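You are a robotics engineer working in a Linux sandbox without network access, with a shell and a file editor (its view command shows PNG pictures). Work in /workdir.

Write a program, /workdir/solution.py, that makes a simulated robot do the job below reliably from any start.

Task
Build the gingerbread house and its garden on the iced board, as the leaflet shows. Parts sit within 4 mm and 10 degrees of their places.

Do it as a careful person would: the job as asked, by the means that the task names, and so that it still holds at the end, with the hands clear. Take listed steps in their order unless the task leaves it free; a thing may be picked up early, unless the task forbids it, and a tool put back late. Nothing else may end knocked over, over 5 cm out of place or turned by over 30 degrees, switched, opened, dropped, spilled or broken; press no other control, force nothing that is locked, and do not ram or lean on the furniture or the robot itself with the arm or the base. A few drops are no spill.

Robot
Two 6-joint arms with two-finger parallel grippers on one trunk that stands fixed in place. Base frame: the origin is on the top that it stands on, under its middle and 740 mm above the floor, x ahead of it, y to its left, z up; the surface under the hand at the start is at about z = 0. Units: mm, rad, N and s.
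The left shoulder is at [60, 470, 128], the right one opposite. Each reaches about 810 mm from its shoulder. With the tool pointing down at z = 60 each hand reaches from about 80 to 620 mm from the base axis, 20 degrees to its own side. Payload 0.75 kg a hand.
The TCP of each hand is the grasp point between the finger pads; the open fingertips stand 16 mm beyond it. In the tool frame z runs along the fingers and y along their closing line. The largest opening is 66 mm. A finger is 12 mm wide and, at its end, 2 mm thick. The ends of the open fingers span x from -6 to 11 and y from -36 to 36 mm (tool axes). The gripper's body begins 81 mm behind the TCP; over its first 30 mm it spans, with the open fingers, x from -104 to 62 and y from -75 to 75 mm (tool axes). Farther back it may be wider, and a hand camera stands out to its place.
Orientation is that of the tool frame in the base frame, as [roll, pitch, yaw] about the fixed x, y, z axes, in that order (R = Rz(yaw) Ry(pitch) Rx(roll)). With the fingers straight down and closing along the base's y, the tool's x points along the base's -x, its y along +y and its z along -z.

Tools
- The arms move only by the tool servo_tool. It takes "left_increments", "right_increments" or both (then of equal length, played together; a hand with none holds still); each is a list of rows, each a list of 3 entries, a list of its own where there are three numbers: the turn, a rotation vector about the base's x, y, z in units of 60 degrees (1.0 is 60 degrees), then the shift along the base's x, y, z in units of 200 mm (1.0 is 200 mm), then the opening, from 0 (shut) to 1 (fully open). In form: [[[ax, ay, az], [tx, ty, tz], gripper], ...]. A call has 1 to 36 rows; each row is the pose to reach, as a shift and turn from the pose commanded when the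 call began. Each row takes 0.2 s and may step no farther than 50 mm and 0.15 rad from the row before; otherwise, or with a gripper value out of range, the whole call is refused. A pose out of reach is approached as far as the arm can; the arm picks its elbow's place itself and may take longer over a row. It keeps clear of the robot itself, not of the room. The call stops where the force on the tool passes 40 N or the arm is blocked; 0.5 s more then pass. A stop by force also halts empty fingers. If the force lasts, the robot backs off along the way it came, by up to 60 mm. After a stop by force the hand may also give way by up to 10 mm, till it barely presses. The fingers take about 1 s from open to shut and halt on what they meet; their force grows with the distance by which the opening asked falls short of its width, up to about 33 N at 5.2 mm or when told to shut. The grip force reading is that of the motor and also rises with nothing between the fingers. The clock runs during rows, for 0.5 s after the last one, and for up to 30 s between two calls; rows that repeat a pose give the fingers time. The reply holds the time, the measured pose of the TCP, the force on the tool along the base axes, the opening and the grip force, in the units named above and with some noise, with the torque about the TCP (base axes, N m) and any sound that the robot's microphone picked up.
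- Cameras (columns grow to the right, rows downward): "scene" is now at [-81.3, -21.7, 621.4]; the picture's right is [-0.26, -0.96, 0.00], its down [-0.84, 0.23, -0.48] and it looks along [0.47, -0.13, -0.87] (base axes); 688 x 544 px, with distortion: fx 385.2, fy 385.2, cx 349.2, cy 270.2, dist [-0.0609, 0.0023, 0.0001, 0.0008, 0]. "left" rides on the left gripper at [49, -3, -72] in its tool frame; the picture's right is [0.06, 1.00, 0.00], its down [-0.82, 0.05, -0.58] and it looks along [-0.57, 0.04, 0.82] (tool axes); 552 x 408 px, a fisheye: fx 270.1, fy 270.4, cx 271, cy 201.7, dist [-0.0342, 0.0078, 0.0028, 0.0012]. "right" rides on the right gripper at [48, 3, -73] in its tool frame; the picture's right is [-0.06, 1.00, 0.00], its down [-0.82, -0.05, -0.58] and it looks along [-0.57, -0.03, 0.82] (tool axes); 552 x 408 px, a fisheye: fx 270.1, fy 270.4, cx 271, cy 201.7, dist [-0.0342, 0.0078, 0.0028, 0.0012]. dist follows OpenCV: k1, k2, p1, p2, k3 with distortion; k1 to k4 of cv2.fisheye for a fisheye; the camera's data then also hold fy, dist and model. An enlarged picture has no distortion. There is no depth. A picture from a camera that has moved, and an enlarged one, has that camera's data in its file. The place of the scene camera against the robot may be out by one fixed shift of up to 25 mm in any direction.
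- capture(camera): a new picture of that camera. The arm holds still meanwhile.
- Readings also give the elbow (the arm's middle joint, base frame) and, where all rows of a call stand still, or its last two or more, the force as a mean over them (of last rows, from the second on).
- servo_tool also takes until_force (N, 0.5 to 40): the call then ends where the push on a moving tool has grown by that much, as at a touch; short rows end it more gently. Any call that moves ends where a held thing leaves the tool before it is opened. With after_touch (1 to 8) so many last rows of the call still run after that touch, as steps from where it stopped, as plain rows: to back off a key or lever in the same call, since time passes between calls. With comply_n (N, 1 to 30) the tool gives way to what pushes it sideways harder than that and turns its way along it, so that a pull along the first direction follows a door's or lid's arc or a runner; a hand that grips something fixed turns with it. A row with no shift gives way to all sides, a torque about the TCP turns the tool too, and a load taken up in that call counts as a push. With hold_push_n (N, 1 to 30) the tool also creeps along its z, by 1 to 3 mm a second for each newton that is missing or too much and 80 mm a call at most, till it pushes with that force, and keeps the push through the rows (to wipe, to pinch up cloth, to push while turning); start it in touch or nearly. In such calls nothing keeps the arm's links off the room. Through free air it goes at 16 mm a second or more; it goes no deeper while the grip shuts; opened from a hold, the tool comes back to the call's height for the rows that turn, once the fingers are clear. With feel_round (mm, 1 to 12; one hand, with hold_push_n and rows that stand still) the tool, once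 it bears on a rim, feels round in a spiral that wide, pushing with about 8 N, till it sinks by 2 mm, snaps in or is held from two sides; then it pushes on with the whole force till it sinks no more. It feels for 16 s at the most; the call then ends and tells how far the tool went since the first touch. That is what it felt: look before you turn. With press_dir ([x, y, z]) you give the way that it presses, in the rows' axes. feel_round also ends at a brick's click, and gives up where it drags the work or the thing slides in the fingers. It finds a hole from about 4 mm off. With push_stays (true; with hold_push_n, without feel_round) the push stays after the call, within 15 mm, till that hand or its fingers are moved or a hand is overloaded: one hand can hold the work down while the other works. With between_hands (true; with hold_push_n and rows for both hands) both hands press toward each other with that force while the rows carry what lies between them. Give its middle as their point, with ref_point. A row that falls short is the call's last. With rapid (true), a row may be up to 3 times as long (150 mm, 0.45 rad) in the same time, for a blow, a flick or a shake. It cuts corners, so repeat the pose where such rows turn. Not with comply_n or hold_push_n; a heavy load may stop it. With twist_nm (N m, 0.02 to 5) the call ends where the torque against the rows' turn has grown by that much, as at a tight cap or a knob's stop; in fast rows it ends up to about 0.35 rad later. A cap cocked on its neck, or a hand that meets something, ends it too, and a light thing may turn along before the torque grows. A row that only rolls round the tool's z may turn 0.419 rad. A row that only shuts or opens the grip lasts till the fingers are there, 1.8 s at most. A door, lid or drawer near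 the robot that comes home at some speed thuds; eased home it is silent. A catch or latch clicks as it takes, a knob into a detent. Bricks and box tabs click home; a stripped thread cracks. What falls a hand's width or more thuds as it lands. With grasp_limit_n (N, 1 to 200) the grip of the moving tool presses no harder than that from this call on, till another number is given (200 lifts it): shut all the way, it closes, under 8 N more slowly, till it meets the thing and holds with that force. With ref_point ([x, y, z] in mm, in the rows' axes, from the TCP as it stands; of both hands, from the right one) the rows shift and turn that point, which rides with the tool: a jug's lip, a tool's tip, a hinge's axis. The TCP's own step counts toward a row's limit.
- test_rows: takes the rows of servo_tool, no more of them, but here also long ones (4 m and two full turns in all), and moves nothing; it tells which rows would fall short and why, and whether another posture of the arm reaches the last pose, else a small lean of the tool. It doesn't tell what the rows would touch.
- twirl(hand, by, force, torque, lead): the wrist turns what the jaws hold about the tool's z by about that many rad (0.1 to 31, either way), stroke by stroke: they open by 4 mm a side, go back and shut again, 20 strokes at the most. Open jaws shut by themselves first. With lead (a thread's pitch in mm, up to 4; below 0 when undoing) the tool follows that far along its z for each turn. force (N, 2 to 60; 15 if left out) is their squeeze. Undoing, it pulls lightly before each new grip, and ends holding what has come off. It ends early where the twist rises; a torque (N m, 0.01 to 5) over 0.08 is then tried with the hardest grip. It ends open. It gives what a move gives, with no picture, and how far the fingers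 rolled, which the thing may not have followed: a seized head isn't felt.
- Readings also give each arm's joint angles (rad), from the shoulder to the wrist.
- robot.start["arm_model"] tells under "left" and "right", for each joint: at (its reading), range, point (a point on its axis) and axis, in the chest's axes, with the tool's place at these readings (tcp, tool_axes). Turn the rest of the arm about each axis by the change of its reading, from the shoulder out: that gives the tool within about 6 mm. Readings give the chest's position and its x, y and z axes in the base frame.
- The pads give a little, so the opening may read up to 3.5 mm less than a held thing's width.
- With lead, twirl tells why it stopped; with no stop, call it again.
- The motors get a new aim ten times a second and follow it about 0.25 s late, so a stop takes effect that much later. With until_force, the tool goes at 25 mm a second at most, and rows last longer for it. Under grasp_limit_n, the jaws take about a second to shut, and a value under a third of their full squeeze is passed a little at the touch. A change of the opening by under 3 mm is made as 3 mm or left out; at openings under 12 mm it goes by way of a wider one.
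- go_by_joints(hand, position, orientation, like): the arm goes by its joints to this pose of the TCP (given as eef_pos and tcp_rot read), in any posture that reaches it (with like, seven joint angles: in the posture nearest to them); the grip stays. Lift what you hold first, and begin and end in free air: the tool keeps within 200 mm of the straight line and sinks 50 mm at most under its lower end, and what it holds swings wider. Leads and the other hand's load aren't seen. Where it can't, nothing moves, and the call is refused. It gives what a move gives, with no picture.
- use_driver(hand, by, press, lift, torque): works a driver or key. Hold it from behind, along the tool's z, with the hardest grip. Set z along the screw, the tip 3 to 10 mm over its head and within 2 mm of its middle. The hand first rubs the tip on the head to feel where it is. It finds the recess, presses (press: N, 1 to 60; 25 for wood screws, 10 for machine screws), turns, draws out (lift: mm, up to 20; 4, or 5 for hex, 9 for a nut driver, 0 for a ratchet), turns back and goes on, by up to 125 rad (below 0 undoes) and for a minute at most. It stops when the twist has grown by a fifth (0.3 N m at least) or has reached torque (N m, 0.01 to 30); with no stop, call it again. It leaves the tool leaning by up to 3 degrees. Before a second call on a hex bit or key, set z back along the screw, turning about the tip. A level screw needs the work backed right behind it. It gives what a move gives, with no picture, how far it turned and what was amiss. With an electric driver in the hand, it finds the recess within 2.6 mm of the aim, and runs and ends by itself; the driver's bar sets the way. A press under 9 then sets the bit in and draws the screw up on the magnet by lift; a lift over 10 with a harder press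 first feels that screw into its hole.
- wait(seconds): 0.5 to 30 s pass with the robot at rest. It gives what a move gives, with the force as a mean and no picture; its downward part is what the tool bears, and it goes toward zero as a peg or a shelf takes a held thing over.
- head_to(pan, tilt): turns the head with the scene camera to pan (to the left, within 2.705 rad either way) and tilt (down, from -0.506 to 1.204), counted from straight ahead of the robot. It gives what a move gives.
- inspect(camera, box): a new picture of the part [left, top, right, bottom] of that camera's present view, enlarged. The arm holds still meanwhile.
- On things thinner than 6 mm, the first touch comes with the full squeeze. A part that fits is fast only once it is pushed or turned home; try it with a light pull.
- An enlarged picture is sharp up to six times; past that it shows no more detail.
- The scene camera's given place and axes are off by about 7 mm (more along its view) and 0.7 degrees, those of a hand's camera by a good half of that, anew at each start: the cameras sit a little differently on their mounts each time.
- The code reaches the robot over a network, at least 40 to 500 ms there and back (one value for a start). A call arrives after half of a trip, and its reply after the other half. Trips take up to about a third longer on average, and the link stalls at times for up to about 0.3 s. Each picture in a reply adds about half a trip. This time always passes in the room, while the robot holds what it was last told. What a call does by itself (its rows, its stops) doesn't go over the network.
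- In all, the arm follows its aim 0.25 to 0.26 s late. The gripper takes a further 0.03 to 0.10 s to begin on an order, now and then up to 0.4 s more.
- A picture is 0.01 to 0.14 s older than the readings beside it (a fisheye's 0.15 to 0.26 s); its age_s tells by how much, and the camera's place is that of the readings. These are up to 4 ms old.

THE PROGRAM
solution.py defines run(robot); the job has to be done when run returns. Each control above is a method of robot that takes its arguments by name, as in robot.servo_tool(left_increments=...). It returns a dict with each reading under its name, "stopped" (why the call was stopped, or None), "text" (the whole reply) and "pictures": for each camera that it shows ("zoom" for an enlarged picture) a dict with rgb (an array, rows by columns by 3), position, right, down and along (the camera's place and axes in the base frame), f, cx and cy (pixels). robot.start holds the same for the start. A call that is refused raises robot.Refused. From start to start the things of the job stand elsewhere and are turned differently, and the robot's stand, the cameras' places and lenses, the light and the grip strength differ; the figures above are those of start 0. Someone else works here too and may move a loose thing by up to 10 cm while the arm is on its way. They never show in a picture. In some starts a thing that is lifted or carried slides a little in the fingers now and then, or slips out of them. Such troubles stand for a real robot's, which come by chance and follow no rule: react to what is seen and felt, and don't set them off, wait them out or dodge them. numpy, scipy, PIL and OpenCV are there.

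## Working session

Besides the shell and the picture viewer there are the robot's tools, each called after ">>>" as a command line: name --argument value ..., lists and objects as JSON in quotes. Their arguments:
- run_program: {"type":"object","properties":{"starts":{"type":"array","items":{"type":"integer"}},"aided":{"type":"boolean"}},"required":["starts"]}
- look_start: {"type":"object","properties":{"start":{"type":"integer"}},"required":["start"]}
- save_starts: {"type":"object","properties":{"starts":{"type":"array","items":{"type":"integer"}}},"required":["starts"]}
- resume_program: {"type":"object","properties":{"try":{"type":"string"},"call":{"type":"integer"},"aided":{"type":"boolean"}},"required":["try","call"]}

Start 0 reads:
time_s: 0.0
left_eef_pos: [290.4, 0.2, 211.4]
left_tcp_rot: [3.128, -0.007, 3.14]
left_contact_force: [-2.1, 1.7, -1.7]
left_wrist_torque: [-0.05, 0.01, -0.04]
left_grip_width: 66.0
left_finger_force: 0.1
left_joint angles: [1.115, 0.719, 0.0, 0.524, 0.0, 1.915, 1.114]
left_elbow: [166.9, 251.8, 313.9]
right_eef_pos: [329.3, -378.5, 268.0]
right_tcp_rot: [-3.138, -0.007, -3.141]
right_contact_force: [-0.2, 0.4, -0.2]
right_wrist_torque: [0.0, 0.04, -0.02]
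right_grip_width: 66.0
right_finger_force: 0.1
right_joint angles: [0.328, -0.236, 0.0, 1.691, -0.002, 1.695, 0.326]
right_elbow: [48.9, -473.9, 434.0]
chest position: [-0.1, 0.1, 128.0]
chest axes: [[1.0, 0.0, 0.0], [0.0, 1.0, 0.0], [0.0, 0.0, 1.0]]
head pan, tilt: [-0.269, 1.065]
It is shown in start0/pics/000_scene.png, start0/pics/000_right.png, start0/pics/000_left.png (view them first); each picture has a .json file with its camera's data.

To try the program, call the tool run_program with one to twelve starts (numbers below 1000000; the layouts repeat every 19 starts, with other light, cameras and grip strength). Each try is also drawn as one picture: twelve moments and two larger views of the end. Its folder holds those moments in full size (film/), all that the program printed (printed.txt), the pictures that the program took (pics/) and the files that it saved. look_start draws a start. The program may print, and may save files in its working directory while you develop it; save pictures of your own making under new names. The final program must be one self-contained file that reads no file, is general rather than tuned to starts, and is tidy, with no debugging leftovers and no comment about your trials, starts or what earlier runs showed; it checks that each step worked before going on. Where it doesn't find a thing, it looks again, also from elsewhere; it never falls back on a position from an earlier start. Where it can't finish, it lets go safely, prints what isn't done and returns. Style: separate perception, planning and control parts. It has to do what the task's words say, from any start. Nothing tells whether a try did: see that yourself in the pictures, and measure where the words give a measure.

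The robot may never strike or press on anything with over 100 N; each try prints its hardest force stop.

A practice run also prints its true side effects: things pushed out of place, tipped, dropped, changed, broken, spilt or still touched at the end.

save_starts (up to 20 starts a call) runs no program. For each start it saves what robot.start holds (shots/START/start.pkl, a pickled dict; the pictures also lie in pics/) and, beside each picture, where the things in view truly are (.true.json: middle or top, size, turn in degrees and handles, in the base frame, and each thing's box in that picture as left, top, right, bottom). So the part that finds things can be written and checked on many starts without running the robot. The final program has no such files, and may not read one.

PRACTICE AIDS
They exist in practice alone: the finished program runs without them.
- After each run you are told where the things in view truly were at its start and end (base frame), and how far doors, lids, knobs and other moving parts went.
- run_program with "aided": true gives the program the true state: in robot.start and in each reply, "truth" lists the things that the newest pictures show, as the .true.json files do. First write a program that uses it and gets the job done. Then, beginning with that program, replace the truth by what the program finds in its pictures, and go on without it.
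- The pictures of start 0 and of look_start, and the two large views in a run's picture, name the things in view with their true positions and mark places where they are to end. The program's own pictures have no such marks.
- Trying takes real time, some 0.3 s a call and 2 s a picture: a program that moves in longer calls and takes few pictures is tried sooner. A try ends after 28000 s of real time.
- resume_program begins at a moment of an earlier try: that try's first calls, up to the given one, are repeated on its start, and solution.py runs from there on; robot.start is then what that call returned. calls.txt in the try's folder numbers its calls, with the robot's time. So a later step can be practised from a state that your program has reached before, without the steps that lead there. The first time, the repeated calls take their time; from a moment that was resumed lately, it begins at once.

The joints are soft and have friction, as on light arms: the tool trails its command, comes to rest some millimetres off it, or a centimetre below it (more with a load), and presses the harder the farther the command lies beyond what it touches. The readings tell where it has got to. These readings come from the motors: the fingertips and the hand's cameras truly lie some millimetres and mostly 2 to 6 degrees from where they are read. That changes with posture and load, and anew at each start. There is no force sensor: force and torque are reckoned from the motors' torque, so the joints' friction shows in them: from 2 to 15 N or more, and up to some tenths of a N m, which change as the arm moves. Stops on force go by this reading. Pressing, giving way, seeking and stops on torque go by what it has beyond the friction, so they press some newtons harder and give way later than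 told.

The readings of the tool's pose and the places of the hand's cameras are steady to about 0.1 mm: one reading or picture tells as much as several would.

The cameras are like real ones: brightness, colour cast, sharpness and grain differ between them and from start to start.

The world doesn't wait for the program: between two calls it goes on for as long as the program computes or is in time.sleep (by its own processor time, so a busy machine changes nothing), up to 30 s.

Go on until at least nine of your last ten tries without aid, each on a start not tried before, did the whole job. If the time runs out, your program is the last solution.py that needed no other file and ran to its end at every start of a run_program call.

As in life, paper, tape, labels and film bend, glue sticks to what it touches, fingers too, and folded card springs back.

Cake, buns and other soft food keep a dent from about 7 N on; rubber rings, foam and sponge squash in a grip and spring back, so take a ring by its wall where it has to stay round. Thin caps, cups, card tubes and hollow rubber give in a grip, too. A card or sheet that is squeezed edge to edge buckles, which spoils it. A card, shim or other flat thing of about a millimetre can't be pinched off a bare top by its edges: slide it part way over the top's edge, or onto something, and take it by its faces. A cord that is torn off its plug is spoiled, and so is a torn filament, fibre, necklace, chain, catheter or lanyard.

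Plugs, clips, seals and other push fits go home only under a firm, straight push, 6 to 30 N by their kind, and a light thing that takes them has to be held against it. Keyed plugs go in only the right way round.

```bash
cd /workdir; ls -laR . | head -50; cat start0/pics/*.json; nproc; free -g; python3 -c "import cv2, numpy, scipy, sys; print(cv2.__version__, numpy.__version__, scipy.__version__, sys.version)"
```

```text
.:
total 16
drwxr-xr-x  4 agent agent 4096 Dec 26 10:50 .
drwxr-xr-x 22 root  root  4096 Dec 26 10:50 ..
drwxr-xr-x  2 agent agent 4096 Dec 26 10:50 pics
drwxr-xr-x  3 agent agent 4096 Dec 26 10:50 start0

./pics:
total 8
drwxr-xr-x 2 agent agent 4096 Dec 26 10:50 .
drwxr-xr-x 4 agent agent 4096 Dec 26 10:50 ..

./start0:
total 12
drwxr-xr-x 3 agent agent 4096 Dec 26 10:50 .
drwxr-xr-x 4 agent agent 4096 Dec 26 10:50 ..
drwxr-xr-x 2 agent agent 4096 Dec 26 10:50 pics

./start0/pics:
total 1236
drwxr-xr-x 2 agent agent   4096 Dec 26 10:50 .
drwxr-xr-x 3 agent agent   4096 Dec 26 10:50 ..
-rw-r--r-- 1 agent agent    265 Jan  1  1970 000_left.json
-rw-r--r-- 1 agent agent 372006 Jan  1  1970 000_left.png
-rw-r--r-- 1 agent agent    272 Jan  1  1970 000_right.json
-rw-r--r-- 1 agent agent 341274 Jan  1  1970 000_right.png
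-rw-r--r-- 1 agent agent    273 Jan  1  1970 000_scene.json
-rw-r--r-- 1 agent agent 526430 Jan  1  1970 000_scene.png
{"position": [242.3, -3.5, 283.2], "right": [-0.06, 0.9981, 0.0133], "down": [0.8206, 0.0417, 0.57], "along": [0.5683, 0.045, -0.8215], "f": 270.1, "cx": 271.0, "cy": 201.7, "fy": 270.4, "dist": [-0.0342, 0.0078, 0.0028, 0.0012], "model": "fisheye", "age_s": 0.225}{"position": [281.3, -375.0, 342.1], "right": [0.0577, 0.9983, -0.0063], "down": [0.8209, -0.0438, 0.5694], "along": [0.5681, -0.038, -0.822], "f": 270.1, "cx": 271.0, "cy": 201.7, "fy": 270.4, "dist": [-0.0342, 0.0078, 0.0028, 0.0012], "model": "fisheye", "age_s": 0.233}{"position": [-81.3, -21.7, 621.4], "right": [-0.2648, -0.9643, 0.0], "down": [-0.8433, 0.2316, -0.485], "along": [0.4677, -0.1284, -0.8745], "f": 385.2, "cx": 349.2, "cy": 270.2, "fy": 385.2, "dist": [-0.0609, 0.0023, 0.0001, 0.0008, 0], "model": "radial", "age_s": 0.037}2
               total        used        free      shared  buff/cache   available
Mem:               3           0           3           0           0           3
Swap:              0           0           0
4.12.0 2.3.5 1.16.1 3.13.15 (main, Aug  5 2026, 12:25:43) [GCC 15.3.0]
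```

View /workdir/start0/pics/000_scene.png

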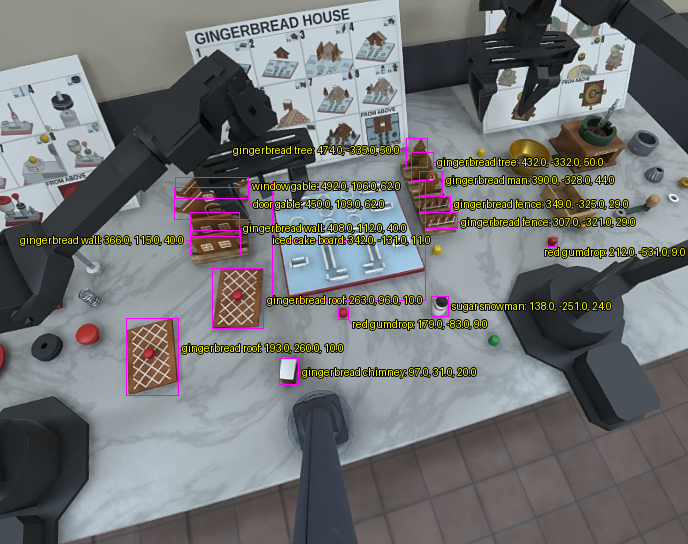

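View /workdir/start0/pics/000_right.png

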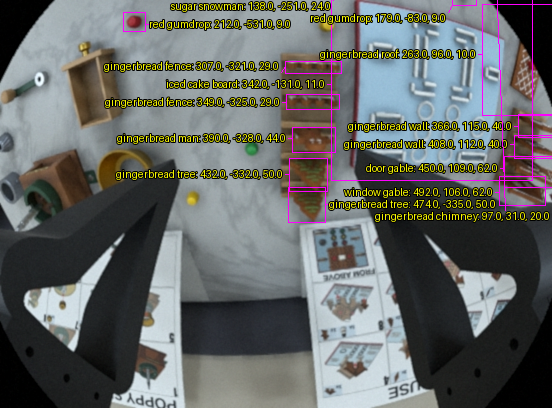

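View /workdir/start0/pics/000_left.png

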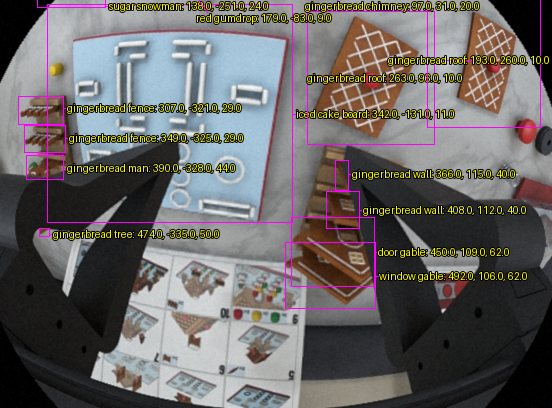

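>>> save_starts --starts '[0,1,2,3,4,5,6,7,8,9,10,11,12,13,14,15,16,17,18]'

```text
shots/0: start.pkl, pics/000_scene.true.json, pics/000_right.true.json, pics/000_left.true.json
shots/1: start.pkl, pics/000_scene.true.json, pics/000_right.true.json, pics/000_left.true.json
shots/2: start.pkl, pics/000_scene.true.json, pics/000_right.true.json, pics/000_left.true.json
shots/3: start.pkl, pics/000_scene.true.json, pics/000_right.true.json, pics/000_left.true.json
shots/4: start.pkl, pics/000_scene.true.json, pics/000_right.true.json, pics/000_left.true.json
shots/5: start.pkl, pics/000_scene.true.json, pics/000_right.true.json, pics/000_left.true.json
shots/6: start.pkl, pics/000_scene.true.json, pics/000_right.true.json, pics/000_left.true.json
shots/7: start.pkl, pics/000_scene.true.json, pics/000_right.true.json, pics/000_left.true.json
shots/8: start.pkl, pics/000_scene.true.json, pics/000_right.true.json, pics/000_left.true.json
shots/9: start.pkl, pics/000_scene.true.json, pics/000_right.true.json, pics/000_left.true.json
shots/10: start.pkl, pics/000_scene.true.json, pics/000_right.true.json, pics/000_left.true.json
shots/11: start.pkl, pics/000_scene.true.json, pics/000_right.true.json, pics/000_left.true.json
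shots/12: start.pkl, pics/000_scene.true.json, pics/000_right.true.json, pics/000_left.true.json
shots/13: start.pkl, pics/000_scene.true.json, pics/000_right.true.json, pics/000_left.true.json
shots/14: start.pkl, pics/000_scene.true.json, pics/000_right.true.json, pics/000_left.true.json
shots/15: start.pkl, pics/000_scene.true.json, pics/000_right.true.json, pics/000_left.true.json
shots/16: start.pkl, pics/000_scene.true.json, pics/000_right.true.json, pics/000_left.true.json
shots/17: start.pkl, pics/000_scene.true.json, pics/000_right.true.json, pics/000_left.true.json
shots/18: start.pkl, pics/000_scene.true.json, pics/000_right.true.json, pics/000_left.true.json
```

```bash
cd /workdir; ls -R shots/0; cat shots/0/pics/000_scene.true.json; echo; python3 -c "
import pickle
s=pickle.load(open('shots/0/start.pkl','rb'))
for k,v in s.items():
    if k=='pictures':
        for c,p in v.items(): print(c,{a:(b if a!='rgb' else b.shape) for a,b in p.items()})
    else: print(k,repr(v))
"
```

```text
shots/0:
pics
start.pkl

shots/0/pics:
000_left.json
000_left.png
000_left.true.json
000_right.json
000_right.png
000_right.true.json
000_scene.json
000_scene.png
000_scene.true.json
{"time_s": 0.0, "things": [{"name": "iced cake board", "centre": [342.0, -131.0, 11.0], "size": [264.0, 230.0, 22.0], "yaw": 87.0, "tilt": 0, "foot_top_z": [0.0, 22.0], "box": [272, 181, 425, 300]}, {"name": "window gable", "centre": [492.0, 106.0, 62.0], "size": [148.0, 7.0, 104.0], "yaw": -94.0, "tilt": 0, "foot_top_z": [10.0, 114.0], "box": [175, 177, 248, 198]}, {"name": "door gable", "centre": [450.0, 109.0, 62.0], "size": [148.0, 7.0, 104.0], "yaw": -94.0, "tilt": 0, "foot_top_z": [10.0, 114.0], "box": [174, 187, 249, 219]}, {"name": "gingerbread wall", "centre": [366.0, 115.0, 40.0], "size":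 [77.0, 7.0, 60.0], "yaw": -94.0, "tilt": 0, "foot_top_z": [10.0, 70.0], "box": [190, 230, 240, 255]}, {"name": "gingerbread wall", "centre": [408.0, 112.0, 40.0], "size": [77.0, 7.0, 60.0], "yaw": -94.0, "tilt": 0, "foot_top_z": [10.0, 70.0], "box": [190, 212, 239, 236]}, {"name": "gingerbread roof", "centre": [263.0, 96.0, 10.0], "size": [82.0, 118.0, 20.0], "yaw": -104.0, "tilt": 0, "foot_top_z": [0.0, 20.0], "box": [212, 268, 263, 328]}, {"name": "gingerbread roof", "centre": [193.0, 260.0, 10.0], "size": [82.0, 118.0, 20.0], "yaw": -89.0, "tilt": 0, "foot_top_z": [0.0, 20.0], "box": [126, 318, 178, 395]}, {"name": "gingerbread chimney", "centre": [97.0, 31.0, 20.0], "size": [34.0, 24.0, 40.0], "yaw": 159.0, "tilt": 0, "foot_top_z": [0.0, 40.0], "box": [279, 358, 298, 384]}, {"name": "gingerbread tree", "centre": [432.0, -332.0, 50.0], "size": [50.0, 7.0, 80.0], "yaw": -95.0, "tilt": 0, "foot_top_z": [10.0, 90.0], "box": [411, 152, 433, 180]}, {"name": "gingerbread tree", "centre": [474.0, -335.0, 50.0], "size": [50.0, 7.0, 80.0], "yaw": -95.0, "tilt": 0, "foot_top_z": [10.0, 90.0], "box": [406, 138, 427, 167]}, {"name": "gingerbread man", "centre": [390.0, -328.0, 44.0], "size": [49.0, 7.0, 68.0], "yaw": -95.0, "tilt": 0, "foot_top_z": [10.0, 79.0], "box": [419, 171, 442, 195]}, {"name": "sugar snowman", "centre": [138.0, -251.0, 24.0], "size": [25.0, 25.0, 48.0], "yaw": -139.0, "tilt": 0, "foot_top_z": [0.0, 48.0], "box": [431, 296, 448, 316]}, {"name": "gingerbread fence", "centre": [307.0, -321.0, 29.0], "size": [58.0, 7.0, 38.0], "yaw": -95.0, "tilt": 0, "foot_top_z": [10.0, 48.0], "box": [425, 212, 457, 228]}, {"name": "gingerbread fence", "centre": [349.0, -325.0, 29.0], "size": [58.0, 7.0, 38.0], "yaw": -95.0, "tilt": 0, "foot_top_z": [10.0, 48.0], "box": [419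, 196, 450, 212]}, {"name": "red gumdrop", "centre": [212.0, -531.0, 9.0], "size": [18.0, 18.0, 17.0], "yaw": -11.0, "tilt": 0, "foot_top_z": [0.0, 17.0], "box": [547, 237, 557, 246]}, {"name": "red gumdrop", "centre": [179.0, -83.0, 9.0], "size": [18.0, 18.0, 17.0], "yaw": -99.0, "tilt": 0, "foot_top_z": [0.0, 17.0], "box": [338, 307, 348, 319]}]}
stopped None
text 'time_s: 0.0\nleft_eef_pos: [290.4, 0.2, 211.4]\nleft_tcp_rot: [3.128, -0.007, 3.14]\nleft_contact_force: [-2.1, 1.7, -1.7]\nleft_wrist_torque: [-0.05, 0.01, -0.04]\nleft_grip_width: 66.0\nleft_finger_force: 0.1\nleft_joint angles: [1.115, 0.719, 0.0, 0.524, 0.0, 1.915, 1.114]\nleft_elbow: [166.9, 251.8, 313.9]\nright_eef_pos: [329.3, -378.5, 268.0]\nright_tcp_rot: [-3.138, -0.007, -3.141]\nright_contact_force: [-0.2, 0.4, -0.2]\nright_wrist_torque: [0.0, 0.04, -0.02]\nright_grip_width: 66.0\nright_finger_force: 0.1\nright_joint angles: [0.328, -0.236, 0.0, 1.691, -0.002, 1.695, 0.326]\nright_elbow: [48.9, -473.9, 434.0]\nchest position: [-0.1, 0.1, 128.0]\nchest axes: [[1.0, 0.0, 0.0], [0.0, 1.0, 0.0], [0.0, 0.0, 1.0]]\nhead pan, tilt: [-0.269, 1.065]'
time_s 0.0
left_eef_pos [290.4, 0.2, 211.4]
left_tcp_rot [3.128, -0.007, 3.14]
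left_contact_force [-2.1, 1.7, -1.7]
left_wrist_torque [-0.05, 0.01, -0.04]
left_grip_width 66.0
left_finger_force 0.1
left_joint angles [1.115, 0.719, 0.0, 0.524, 0.0, 1.915, 1.114]
left_elbow [166.9, 251.8, 313.9]
right_eef_pos [329.3, -378.5, 268.0]
right_tcp_rot [-3.138, -0.007, -3.141]
right_contact_force [-0.2, 0.4, -0.2]
right_wrist_torque [0.0, 0.04, -0.02]
right_grip_width 66.0
right_finger_force 0.1
right_joint angles [0.328, -0.236, 0.0, 1.691, -0.002, 1.695, 0.326]
right_elbow [48.9, -473.9, 434.0]
chest position [-0.1, 0.1, 128.0]
chest axes [[1.0, 0.0, 0.0], [0.0, 1.0, 0.0], [0.0, 0.0, 1.0]]
head pan, tilt [-0.269, 1.065]
scene {'position': array([-81.3, -21.7, 621.4]), 'right': array([-0.2648, -0.9643,  0.    ]), 'down': array([-0.8433,  0.2316, -0.485 ]), 'along': array([ 0.4677, -0.1284, -0.8745]), 'f': 385.2, 'cx': 349.2, 'cy': 270.2, 'fy': 385.2, 'dist': array([-0.0609,  0.0023,  0.0001,  0.0008,  0.    ]), 'model': 'radial', 'age_s': 0.037, 'rgb': (544, 688, 3)}
right {'position': array([ 281.3, -375. ,  342.1]), 'right': array([ 0.0577,  0.9983, -0.0063]), 'down': array([ 0.8209, -0.0438,  0.5694]), 'along': array([ 0.5681, -0.038 , -0.822 ]), 'f': 270.1, 'cx': 271.0, 'cy': 201.7, 'fy': 270.4, 'dist': array([-0.0342,  0.0078,  0.0028,  0.0012]), 'model': 'fisheye', 'age_s': 0.233, 'rgb': (408, 552, 3)}
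left {'position': array([242.3,  -3.5, 283.2]), 'right': array([-0.06  ,  0.9981,  0.0133]), 'down': array([0.8206, 0.0417, 0.57  ]), 'along': array([ 0.5683,  0.045 , -0.8215]), 'f': 270.1, 'cx': 271.0, 'cy': 201.7, 'fy': 270.4, 'dist': array([-0.0342,  0.0078,  0.0028,  0.0012]), 'model': 'fisheye', 'age_s': 0.225, 'rgb': (408, 552, 3)}
arm_model {'left': {'at': [1.11527, 0.71925, 0.0, 0.52377, 0.00017, 1.91498, 1.113], 'range': [[-3.05433, 3.05433], [-1.81514, 1.22173], [0.0, 0.0], [0.03491, 3.10669], [-3.05433, 3.05433], [-1.8326, 2.19911], [-3.05433, 3.05433]], 'point': [[60.0, 470.0, -48.0], [60.0, 470.0, 0.0], [60.0, 470.0, 0.0], [166.7, 252.3, 186.5], [250.0, 82.3, 250.9], [291.6, -2.8, 283.1], [290.9, -1.2, 178.4]], 'axis': [[0.0, 0.0, -1.0], [0.898, 0.44, 0.0], [0.0, 0.0, 0.0], [0.898, 0.44, 0.0], [-0.4166, 0.8502, -0.322], [0.898, 0.44, -0.0002], [0.0073, -0.0146, 0.9999]], 'slides': [False, False, False, False, False, False, False], 'tcp': [290.3, 0.2, 83.4], 'tool_axes': [[-1.0, 0.0014, 0.0066], [0.0015, 0.9999, 0.0146], [-0.0066, 0.0146, -0.9999]]}, 'right': {'at': [0.32812, -0.23544, 0.0, 1.6914, -0.00122, 1.69419, 0.3269], 'range': [[-3.05433, 3.05433], [-1.81514, 1.22173], [0.0, 0.0], [0.03491, 3.10669], [-3.05433, 3.05433], [-1.8326, 2.19911], [-3.05433, 3.05433]], 'point': [[60.0, -470.0, -48.0], [60.0, -470.0, 0.0], [60.0, -470.0, 0.0], [48.6, -473.9, 305.7], [236.7, -409.8, 328.6], [330.7, -377.8, 340.0], [329.9, -378.2, 235.3]], 'axis': [[0.0, 0.0, 1.0], [-0.3223, 0.9466, 0.0], [0.0, 0.0, 0.0], [-0.3223, 0.9466, 0.0], [0.9404, 0.3202, 0.1146], [-0.3222, 0.9467, -0.0013], [-0.0077, -0.004, -1.0]], 'slides': [False, False, False, False, False, False, False], 'tcp': [329.3, -378.6, 140.3], 'tool_axes': [[-1.0, -0.0004, 0.0069], [-0.0004, 1.0, -0.004],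 [-0.0069, -0.004, -1.0]]}}
```

View /workdir/shots/0/pics/000_scene.png

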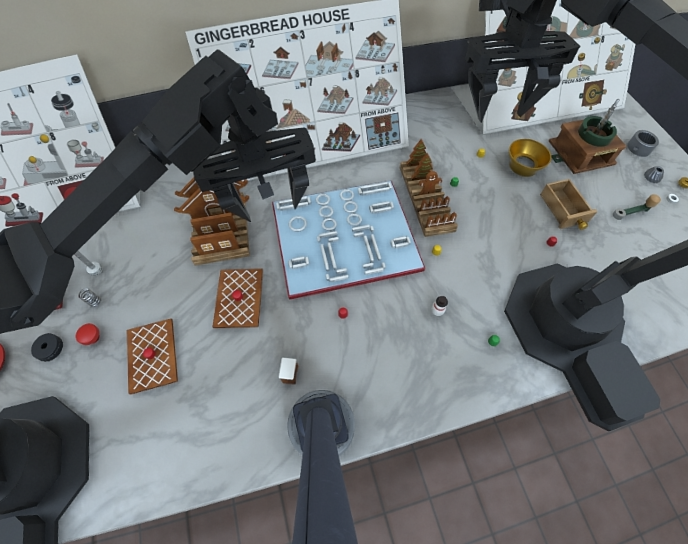

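```bash
cd /workdir; mkdir -p v; cat > mont.py <<'E'
import cv2,numpy as np,sys
def mont(files,cols,out,scale=1.0):
    ims=[cv2.imread(f) if isinstance(f,str) else f for f in files]
    h=max(i.shape[0] for i in ims);w=max(i.shape[1] for i in ims)
    rows=(len(ims)+cols-1)//cols
    M=np.zeros((rows*h,cols*w,3),np.uint8)
    for k,i in enumerate(ims):
        M[(k//cols)*h:(k//cols)*h+i.shape[0],(k%cols)*w:(k%cols)*w+i.shape[1]]=i
    if scale!=1: M=cv2.resize(M,None,fx=scale,fy=scale,interpolation=cv2.INTER_AREA if scale<1 else cv2.INTER_CUBIC)
    cv2.imwrite(out,M)
if __name__=='__main__':
    mont(sys.argv[4:],int(sys.argv[2]),sys.argv[1],float(sys.argv[3]))
E
python3 mont.py v/m1.png 3 1 shots/{1,2,3,4,5,6}/pics/000_scene.png
python3 mont.py v/m2.png 3 1 shots/{7,8,9,10,11,12}/pics/000_scene.png
python3 mont.py v/m3.png 3 1 shots/{13,14,15,16,17,18}/pics/000_scene.png
python3 - <<'E'
import json,pickle
for s in range(19):
    st=pickle.load(open(f'shots/{s}/start.pkl','rb'))
    T={}
    for c in ['scene','left','right']:
        for t in json.load(open(f'shots/{s}/pics/000_{c}.true.json'))['things']:
            T[(t['name'],tuple(t['centre']))]=t
    print(s, st['left_eef_pos'],st['right_eef_pos'],st['head pan, tilt'],st['pictures']['scene']['position'], st['arm_model']['left']['point'][0],st['chest position'])
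    print('   ', '; '.join(f"{t['name'].replace('gingerbread ','')} {[int(x) for x in t['centre']]} {int(t['yaw'])}" for t in T.values()))
E
```

```text
0 [290.4, 0.2, 211.4] [329.3, -378.5, 268.0] [-0.269, 1.065] [-81.3 -21.7 621.4] [60.0, 470.0, -48.0] [-0.1, 0.1, 128.0]
    iced cake board [342, -131, 11] 87; window gable [492, 106, 62] -94; door gable [450, 109, 62] -94; wall [366, 115, 40] -94; wall [408, 112, 40] -94; roof [263, 96, 10] -104; roof [193, 260, 10] -89; chimney [97, 31, 20] 159; tree [432, -332, 50] -95; tree [474, -335, 50] -95; man [390, -328, 44] -95; sugar snowman [138, -251, 24] -139; fence [307, -321, 29] -95; fence [349, -325, 29] -95; red gumdrop [212, -531, 9] -11; red gumdrop [179, -83, 9] -99
1 [289.6, 13.6, 210.9] [274.5, -223.7, 322.2] [-0.026, 1.019] [-74.1  -2.3 625.3] [60.0, 470.0, -48.0] [0.1, 0.1, 128.2]
    iced cake board [398, -47, 11] -90; window gable [483, 204, 62] -78; door gable [442, 195, 62] -78; wall [360, 177, 40] -78; wall [401, 186, 40] -78; roof [191, -132, 10] 154; roof [181, 314, 10] -61; chimney [121, 200, 20] -14; tree [433, -241, 50] -88; tree [475, -240, 50] -88; man [391, -243, 44] -88; sugar snowman [266, -324, 24] -36; fence [307, -245, 29] -88; fence [349, -244, 29] -88; red gumdrop [138, -349, 9] -56; red gumdrop [214, 50, 9] 180
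2 [395.3, 469.8, 204.2] [272.0, -420.8, 337.1] [-0.278, 1.056] [-80.7 -22.5 622.1] [60.0, 470.0, -48.0] [-0.0, 0.1, 128.2]
    iced cake board [194, -145, 11] -93; window gable [463, 84, 62] -84; door gable [422, 79, 62] -84; wall [338, 70, 40] -84; wall [380, 75, 40] -84; roof [413, 237, 10] -5; roof [78, 129, 10] -86; chimney [293, 258, 20] -70; tree [459, -352, 50] -96; tree [501, -356, 50] -96; man [418, -347, 44] -96; sugar snowman [436, -206, 24] 97; fence [334, -338, 29] -96; fence [376, -343, 29] -96; red gumdrop [182, -319, 9] -10; red gumdrop [422, -58, 9] -92
3 [353.5, 24.8, 211.1] [347.1, -277.0, 214.0] [0.005, 0.991] [-7.170e+01  4.000e-01  6.276e+02] [60.0, 470.0, -48.0] [-0.0, -0.1, 128.0]
    iced cake board [391, -45, 11] -89; window gable [491, 224, 62] -97; door gable [449, 230, 62] -97; wall [366, 240, 40] -97; wall [407, 235, 40] -97; roof [376, 380, 10] 107; roof [199, 347, 10] 160; chimney [591, 287, 20] -115; tree [462, -269, 50] -89; tree [504, -268, 50] -89; man [420, -270, 44] -89; sugar snowman [219, -222, 24] -90; fence [336, -271, 29] -89; fence [378, -271, 29] -89; red gumdrop [153, -86, 9] 67; red gumdrop [200, -392, 9] 78
4 [351.8, 45.4, 210.7] [366.0, -279.5, 266.4] [0.127, 0.979] [-71.2  11.4 628.7] [60.0, 470.0, -48.0] [0.1, -0.0, 127.9]
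    iced cake board [358, -37, 11] -89; window gable [490, 249, 62] -76; door gable [449, 239, 62] -76; wall [367, 218, 40] -76; wall [408, 229, 40] -76; roof [128, 112, 10] -178; roof [136, 300, 10] 150; chimney [295, 199, 20] -1; tree [460, -235, 50] -90; tree [502, -235, 50] -90; man [418, -235, 44] -90; sugar snowman [152, -325, 24] 146; fence [334, -235, 29] -90; fence [376, -235, 29] -90; red gumdrop [389, -391, 9] -17; red gumdrop [426, -330, 9] 17
5 [290.1, -9.3, 210.3] [321.1, -383.6, 247.6] [-0.08, 1.101] [-82.2  -6.2 618.6] [60.0, 470.0, -48.0] [0.2, -0.0, 128.1]
    iced cake board [391, -83, 11] -87; window gable [488, 159, 62] -82; door gable [446, 153, 62] -82; wall [363, 141, 40] -82; wall [404, 147, 40] -82; roof [150, 84, 10] -174; roof [381, 317, 10] 14; chimney [275, 141, 20] 140; tree [431, -287, 50] -92; tree [473, -289, 50] -92; man [390, -285, 44] -92; sugar snowman [308, -381, 24] -6; fence [306, -282, 29] -92; fence [348, -283, 29] -92; red gumdrop [199, -24, 9] 21; red gumdrop [226, -74, 9] -62
6 [352.7, 38.1, 211.0] [313.7, -277.6, 315.2] [-0.014, 1.145] [-86.4  -1.  615.1] [60.0, 470.0, -48.0] [0.1, 0.1, 127.7]
    iced cake board [376, -37, 11] -86; window gable [452, 223, 62] -101; door gable [411, 231, 62] -101; wall [329, 246, 40] -101; wall [370, 238, 40] -101; roof [125, 68, 10] 96; roof [222, 318, 10] -15; chimney [478, 357, 20] 60; tree [460, -235, 50] -90; tree [502, -235, 50] -90; man [418, -235, 44] -90; sugar snowman [154, -144, 24] -167; fence [334, -235, 29] -90; fence [376, -235, 29] -90; red gumdrop [134, -317, 9] -133; red gumdrop [213, -107, 9] -100
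7 [351.3, 48.1, 211.7] [328.8, -258.9, 265.9] [0.22, 0.925] [-68.2  20.5 633.7] [60.0, 470.0, -48.0] [0.2, 0.2, 128.0]
    iced cake board [369, 20, 11] -93; window gable [414, 292, 62] -73; door gable [373, 281, 62] -73; wall [293, 257, 40] -73; wall [333, 269, 40] -73; roof [130, 97, 10] -4; roof [76, 247, 10] -31; chimney [266, 457, 20] 19; tree [406, -216, 50] -95; tree [448, -220, 50] -95; man [364, -213, 44] -95; sugar snowman [114, -42, 24] -115; fence [281, -206, 29] -95; fence [323, -209, 29] -95; red gumdrop [217, -131, 9] 85; red gumdrop [331, -337, 9] -45
8 [344.3, 83.4, 235.4] [297.9, -192.6, 301.4] [0.103, 0.913] [-65.4   9.8 634.8] [60.0, 470.0, -48.0] [-0.0, -0.1, 128.0]
    iced cake board [368, -36, 11] -92; window gable [484, 223, 62] -82; door gable [442, 218, 62] -82; wall [359, 206, 40] -82; wall [401, 212, 40] -82; roof [241, 166, 10] -79; roof [199, 359, 10] 155; chimney [391, 369, 20] 159; tree [395, -242, 50] -90; tree [437, -242, 50] -90; man [353, -242, 44] -90; sugar snowman [399, -379, 24] 116; fence [269, -242, 29] -90; fence [311, -242, 29] -90; red gumdrop [207, 59, 9] -149; red gumdrop [178, -113, 9] 76
9 [349.4, 60.1, 212.1] [381.8, -226.0, 213.7] [0.061, 0.983] [-71.1   5.5 628.3] [60.0, 470.0, -48.0] [-0.0, 0.0, 128.1]
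    iced cake board [209, -47, 11] -91; window gable [493, 217, 62] -97; door gable [451, 222, 62] -97; wall [368, 232, 40] -97; wall [409, 227, 40] -97; roof [240, 159, 10] -101; roof [255, 323, 10] -114; chimney [449, 370, 20] -7; tree [460, -235, 50] -90; tree [502, -235, 50] -90; man [418, -235, 44] -90; sugar snowman [432, -24, 24] 88; fence [334, -235, 29] -90; fence [376, -235, 29] -90; red gumdrop [354, 26, 9] -7; red gumdrop [287, -302, 9] -14
10 [289.7, 14.0, 211.4] [324.0, -265.1, 297.3] [-0.042, 1.066] [-78.7  -3.5 621.2] [60.0, 470.0, -48.0] [-0.1, -0.0, 128.1]
    iced cake board [405, -33, 11] -89; window gable [444, 201, 62] -88; door gable [402, 200, 62] -88; wall [318, 198, 40] -88; wall [360, 199, 40] -88; roof [175, -23, 10] -157; roof [115, 238, 10] -139; chimney [240, 185, 20] -139; tree [429, -246, 50] -89; tree [471, -245, 50] -89; man [387, -246, 44] -89; sugar snowman [205, -391, 24] 111; fence [303, -247, 29] -89; fence [345, -247, 29] -89; red gumdrop [354, -376, 9] 85; red gumdrop [259, -195, 9] -81
11 [329.8, 130.5, 254.0] [323.6, -144.3, 260.5] [0.148, 1.044] [-77.2  12.3 623.1] [60.0, 470.0, -48.0] [0.2, -0.0, 128.0]
    iced cake board [383, 62, 11] -91; window gable [395, 284, 62] -111; door gable [356, 299, 62] -111; wall [277, 329, 40] -111; wall [316, 314, 40] -111; roof [152, 191, 10] 90; roof [456, 466, 10] -89; chimney [492, 298, 20] 82; tree [443, -131, 50] -92; tree [485, -132, 50] -92; man [401, -129, 44] -92; sugar snowman [324, -220, 24] 75; fence [317, -127, 29] -92; fence [359, -128, 29] -92; red gumdrop [487, -288, 9] 123; red gumdrop [232, -91, 9] 124
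12 [348.3, 64.0, 211.6] [369.7, -256.4, 214.0] [-0.023, 1.093] [-81.1  -1.8 619.2] [60.0, 470.0, -48.0] [-0.2, -0.1, 127.9]
    iced cake board [392, -49, 11] -91; window gable [459, 187, 62] -100; door gable [418, 194, 62] -100; wall [335, 208, 40] -100; wall [377, 201, 40] -100; roof [145, 64, 10] -22; roof [215, 294, 10] -6; chimney [397, 393, 20] 42; tree [428, -234, 50] -90; tree [470, -234, 50] -90; man [386, -233, 44] -90; sugar snowman [415, -300, 24] -89; fence [302, -233, 29] -90; fence [344, -233, 29] -90; red gumdrop [127, -310, 9] 139; red gumdrop [227, -96, 9] 157
13 [313.7, 165.4, 233.2] [326.7, -137.2, 212.7] [0.243, 1.096] [-83.7  18.9 618.9] [60.0, 470.0, -48.0] [-0.0, 0.0, 128.1]
    iced cake board [372, 70, 11] -91; window gable [439, 298, 62] -92; door gable [397, 300, 62] -92; wall [313, 303, 40] -92; wall [355, 302, 40] -92; roof [88, 149, 10] -49; roof [241, 457, 10] -136; chimney [496, 427, 20] -62; tree [460, -135, 50] -90; tree [502, -135, 50] -90; man [418, -135, 44] -90; sugar snowman [592, -213, 24] -75; fence [334, -135, 29] -90; fence [376, -135, 29] -90; red gumdrop [167, 49, 9] 136; red gumdrop [214, -31, 9] 139
14 [395.6, 469.7, 204.6] [338.7, -476.5, 343.9] [0.014, 1.051] [-77.2   1.1 622.4] [60.0, 470.0, -48.0] [-0.0, 0.0, 128.0]
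    iced cake board [313, -98, 11] -87; window gable [452, 150, 62] -84; door gable [410, 145, 62] -84; wall [327, 136, 40] -84; wall [368, 141, 40] -84; roof [205, 157, 10] 109; roof [199, 307, 10] -177; chimney [345, 245, 20] -146; tree [410, -285, 50] -90; tree [452, -285, 50] -90; man [368, -285, 44] -90; sugar snowman [220, -350, 24] 44; fence [284, -285, 29] -90; fence [326, -285, 29] -90; red gumdrop [109, -21, 9] -95; red gumdrop [502, -328, 9] 136
15 [289.4, 17.3, 210.9] [412.2, -426.9, 237.3] [-0.009, 1.07] [-78.9  -0.7 621. ] [60.0, 470.0, -48.0] [0.1, -0.0, 128.0]
    iced cake board [387, -86, 11] -84; window gable [443, 169, 62] -86; door gable [401, 166, 62] -86; wall [317, 160, 40] -86; wall [359, 163, 40] -86; roof [128, 25, 10] -168; roof [140, 261, 10] 81; chimney [351, 296, 20] -77; tree [445, -323, 50] -90; tree [487, -323, 50] -90; man [403, -323, 44] -90; sugar snowman [548, -361, 24] 43; fence [319, -323, 29] -90; fence [361, -323, 29] -90; red gumdrop [166, -160, 9] 41; red gumdrop [475, -450, 9] 59
16 [352.4, 38.9, 211.3] [285.3, -306.3, 330.5] [0.052, 1.068] [-78.9   4.2 621.1] [60.0, 470.0, -48.0] [-0.1, 0.0, 127.8]
    iced cake board [370, -85, 11] -90; window gable [502, 160, 62] -94; door gable [460, 163, 62] -94; wall [376, 169, 40] -94; wall [418, 166, 40] -94; roof [172, 34, 10] 157; roof [239, 291, 10] -140; chimney [643, 181, 20] -176; tree [444, -302, 50] -92; tree [486, -304, 50] -92; man [402, -300, 44] -92; sugar snowman [185, -184, 24] 1; fence [318, -297, 29] -92; fence [360, -299, 29] -92; red gumdrop [278, -332, 9] -92; red gumdrop [189, -75, 9] -2
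17 [286.1, 49.1, 263.8] [306.9, -284.6, 289.2] [0.073, 1.045] [-76.9   6.  623. ] [60.0, 470.0, -48.0] [0.1, -0.0, 128.0]
    iced cake board [366, -23, 11] -90; window gable [504, 224, 62] -92; door gable [462, 225, 62] -92; wall [378, 228, 40] -92; wall [420, 227, 40] -92; roof [168, 203, 10] 119; roof [213, 350, 10] 63; chimney [412, 393, 20] -94; tree [458, -250, 50] -83; tree [499, -244, 50] -83; man [416, -255, 44] -83; sugar snowman [201, -114, 24] 30; fence [333, -266, 29] -83; fence [374, -260, 29] -83; red gumdrop [59, -214, 9] 25; red gumdrop [358, -341, 9] 4
18 [349.5, 58.3, 210.9] [415.2, -413.7, 244.1] [0.035, 0.991] [-71.7   3.  627.7] [60.0, 470.0, -48.0] [-0.1, -0.0, 128.0]
    iced cake board [364, -38, 11] -90; window gable [468, 225, 62] -87; door gable [426, 223, 62] -87; wall [342, 219, 40] -87; wall [384, 221, 40] -87; roof [94, 118, 10] 172; roof [262, 358, 10] -116; chimney [557, 262, 20] -13; tree [439, -243, 50] -91; tree [481, -244, 50] -91; man [397, -242, 44] -91; sugar snowman [129, -270, 24] 116; fence [313, -240, 29] -91; fence [355, -241, 29] -91; red gumdrop [200, -43, 9] 23; red gumdrop [208, -181, 9] -113
```

View /workdir/v/m1.png

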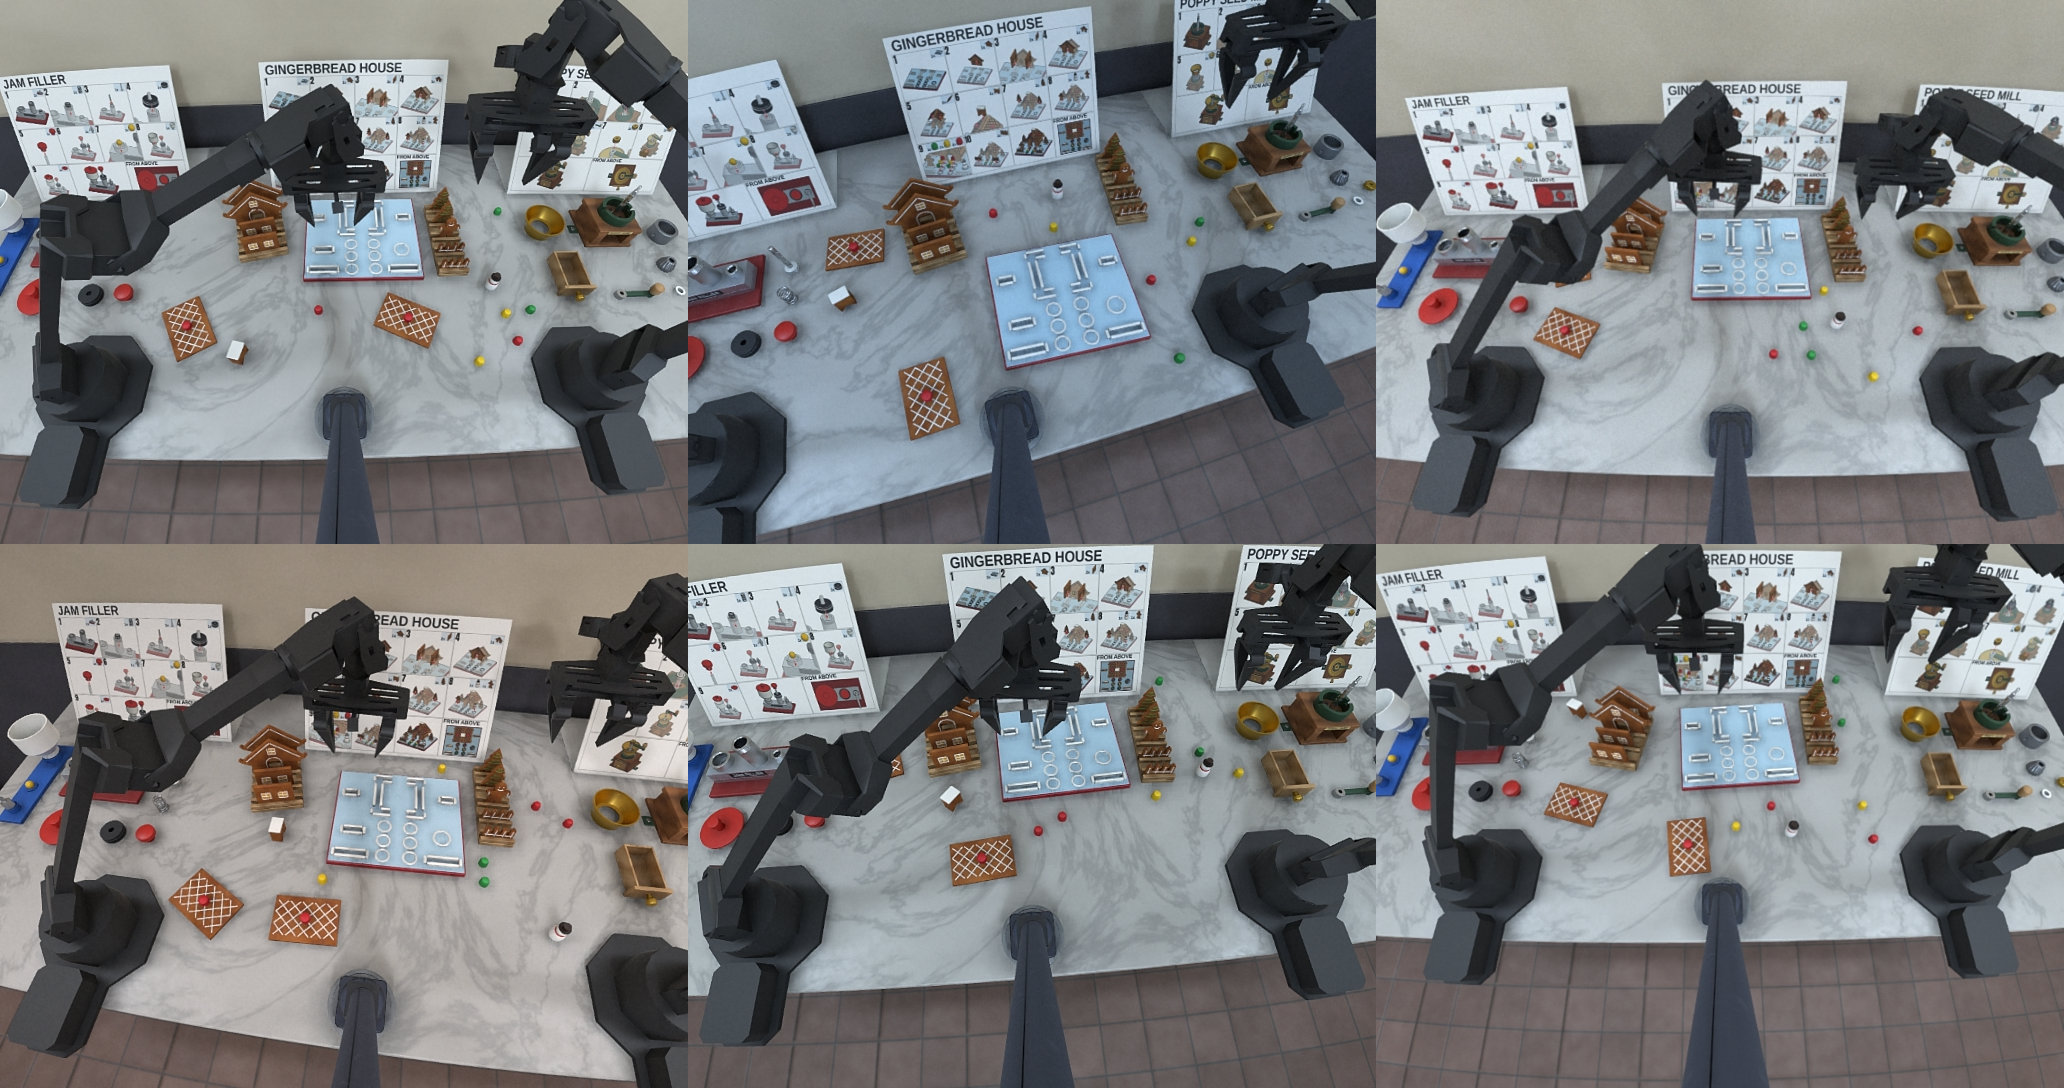

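```bash
cd /workdir; cat > solution.py <<'E'
import numpy as np, cv2
def run(robot):
    r=robot.head_to(pan=0.0,tilt=0.7)
    print(r['text']); print(r['pictures'].keys())
    r=robot.head_to(pan=-0.278,tilt=1.056)
    def z(name,box):
        r=robot.inspect(camera='scene',box=box)
        p=r['pictures']['zoom']
        print(name,p['rgb'].shape,{k:v for k,v in p.items() if k!='rgb'})
        cv2.imwrite(name+'.png',p['rgb'][:,:,::-1])
        return r
    r=z('leaf',[190,0,420,185]); print(r['text'])
    k=0
    for y in (25,75,120):
        for x in (195,265,330):
            z(f'l{k}',[x,y-(x-195)//7,x+90,y+70-(x-195)//7]);k+=1
    z('board',[290,230,470,375])
    z('rackL',[185,170,295,280])
    z('rackR',[380,120,490,230])
    z('roof',[195,350,295,445])
    z('chim',[125,270,185,320])
    z('snow',[340,165,400,215])
E
```

```text
(no output)
```

>>> run_program --starts '[2]'

```text
start 2: the program ran to its end; ended at 8 s after 18 calls; force stops 0; side effects: none; picture: runs/002_start2/film.png
truly, at the start (base frame, mm): iced cake board middle [194.0, -145.0, 11.0], turned -93.0 degrees; window gable middle [463.0, 84.0, 62.0], turned -84.0 degrees; door gable middle [422.0, 79.0, 62.0], turned -84.0 degrees; gingerbread wall middle [338.0, 70.0, 40.0], turned -84.0 degrees; gingerbread wall middle [380.0, 75.0, 40.0], turned -84.0 degrees; gingerbread roof middle [413.0, 237.0, 10.0], turned -5.0 degrees; gingerbread roof middle [78.0, 129.0, 10.0], turned -86.0 degrees; gingerbread chimney middle [293.0, 258.0, 20.0], turned -70.0 degrees; gingerbread tree middle [459.0, -352.0, 50.0], turned -96.0 degrees; gingerbread tree middle [501.0, -356.0, 50.0], turned -96.0 degrees; gingerbread man middle [418.0, -347.0, 44.0], turned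 -96.0 degrees; sugar snowman middle [436.0, -206.0, 24.0], turned 97.0 degrees; gingerbread fence middle [334.0, -338.0, 29.0], turned -96.0 degrees; gingerbread fence middle [376.0, -343.0, 29.0], turned -96.0 degrees; red gumdrop middle [182.0, -319.0, 9.0], turned -10.0 degrees; red gumdrop middle [422.0, -58.0, 9.0], turned -92.0 degrees
truly, at the end (base frame, mm): iced cake board middle [194.0, -145.0, 11.0], turned -93.0 degrees; window gable middle [463.0, 84.0, 62.0], turned -84.0 degrees; door gable middle [422.0, 79.0, 62.0], turned -84.0 degrees; gingerbread wall middle [338.0, 70.0, 40.0], turned -84.0 degrees; gingerbread wall middle [380.0, 75.0, 40.0], turned -84.0 degrees; gingerbread roof middle [413.0, 237.0, 10.0], turned -5.0 degrees; gingerbread roof middle [78.0, 129.0, 10.0], turned -86.0 degrees; gingerbread chimney middle [293.0, 258.0, 20.0], turned -70.0 degrees; gingerbread tree middle [459.0, -352.0, 50.0], turned -96.0 degrees; gingerbread tree middle [501.0, -356.0, 50.0], turned -96.0 degrees; gingerbread man middle [418.0, -347.0, 44.0], turned -96.0 degrees; sugar snowman middle [436.0, -206.0, 24.0], turned 97.0 degrees; gingerbread fence middle [334.0, -338.0, 29.0], turned -96.0 degrees; gingerbread fence middle [376.0, -343.0, 29.0], turned -96.0 degrees; red gumdrop middle [182.0, -319.0, 9.0], turned -10.0 degrees; red gumdrop middle [422.0, -58.0, 9.0], turned -92.0 degrees
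88, 3) {'position': array([-80.6, -22.5, 622.1]), 'right': array([-0.2729, -0.962 ,  0.    ]), 'down': array([-0.8371,  0.2375, -0.4929]), 'along': array([ 0.4742, -0.1345, -0.8701]), 'f': 2778.7, 'cx': 150.0, 'cy': 1613.7, 'age_s': 0.027}
l6 (541, 688, 3) {'position': array([-80.6, -22.5, 622.1]), 'right': array([-0.2729, -0.962 ,  0.    ]), 'down': array([-0.8371,  0.2375, -0.4929]), 'along': array([ 0.4742, -0.1345, -0.8701]), 'f': 2787.3, 'cx': 1164.6, 'cy': 1135.3, 'age_s': 0.036}
l7 (541, 688, 3) {'position': array([-80.6, -22.5, 622.1]), 'right': array([-0.2729, -0.962 ,  0.    ]), 'down': array([-0.8371,  0.2375, -0.4929]), 'along': array([ 0.4742, -0.1345, -0.8701]), 'f': 2831.1, 'cx': 642.9, 'cy': 1220.5, 'age_s': 0.054}
l8 (541, 688, 3) {'position': array([-80.6, -22.5, 622.1]), 'right': array([-0.2729, -0.962 ,  0.    ]), 'down': array([-0.8371,  0.2375, -0.4929]), 'along': array([ 0.4742, -0.1345, -0.8701]), 'f': 2834.7, 'cx': 147.5, 'cy': 1290.2, 'age_s': 0.049}
board (541, 688, 3) {'position': array([-80.6, -22.5, 622.1]), 'right': array([-0.2729, -0.962 ,  0.    ]), 'down': array([-0.8371,  0.2375, -0.4929]), 'along': array([ 0.4742, -0.1345, -0.8701]), 'f': 1395.3, 'cx': 228.6, 'cy': 149.6, 'age_s': 0.024}
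rackL (541, 688, 3) {'position': array([-80.6, -22.5, 622.1]), 'right': array([-0.2729, -0.962 ,  0.    ]), 'down': array([-0.8371,  0.2375, -0.4929]), 'along': array([ 0.4742, -0.1345, -0.8701]), 'f': 1826.9, 'cx': 879.9, 'cy': 493.4, 'age_s': 0.043}
rackR (541, 688, 3) {'position': array([-80.6, -22.5, 622.1]), 'right': array([-0.2729, -0.962 ,  0.    ]), 'down': array([-0.8371,  0.2375, -0.4929]), 'along': array([ 0.4742, -0.1345, -0.8701]), 'f': 1812.2, 'cx': -74.4, 'cy': 734.5, 'age_s': 0.028}
roof (541, 688, 3) {'position': array([-80.6, -22.5, 622.1]), 'right': array([-0.2729, -0.962 ,  0.    ]), 'down': array([-0.8371,  0.2375, -0.4929]), 'along': array([ 0.4742, -0.1345, -0.8701]), 'f': 2063.0, 'cx': 925.4, 'cy': -438.4, 'age_s': 0.037}
chim (541, 688, 3) {'position': array([-80.6, -22.5, 622.1]), 'right': array([-0.2729, -0.962 ,  0.    ]), 'down': array([-0.8371,  0.2375, -0.4929]), 'along': array([ 0.4742, -0.1345, -0.8701]), 'f': 3990.6, 'cx': 2439.8, 'cy': 1.8, 'age_s': 0.055}
snow (541, 688, 3) {'position': array([-80.6, -22.5, 622.1]), 'right': array([-0.2729, -0.962 ,  0.    ]), 'down': array([-0.8371,  0.2375, -0.4929]), 'along': array([ 0.4742, -0.1345, -0.8701]), 'f': 4040.8, 'cx': 119.8, 'cy': 1133.4, 'age_s': 0.04}
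```

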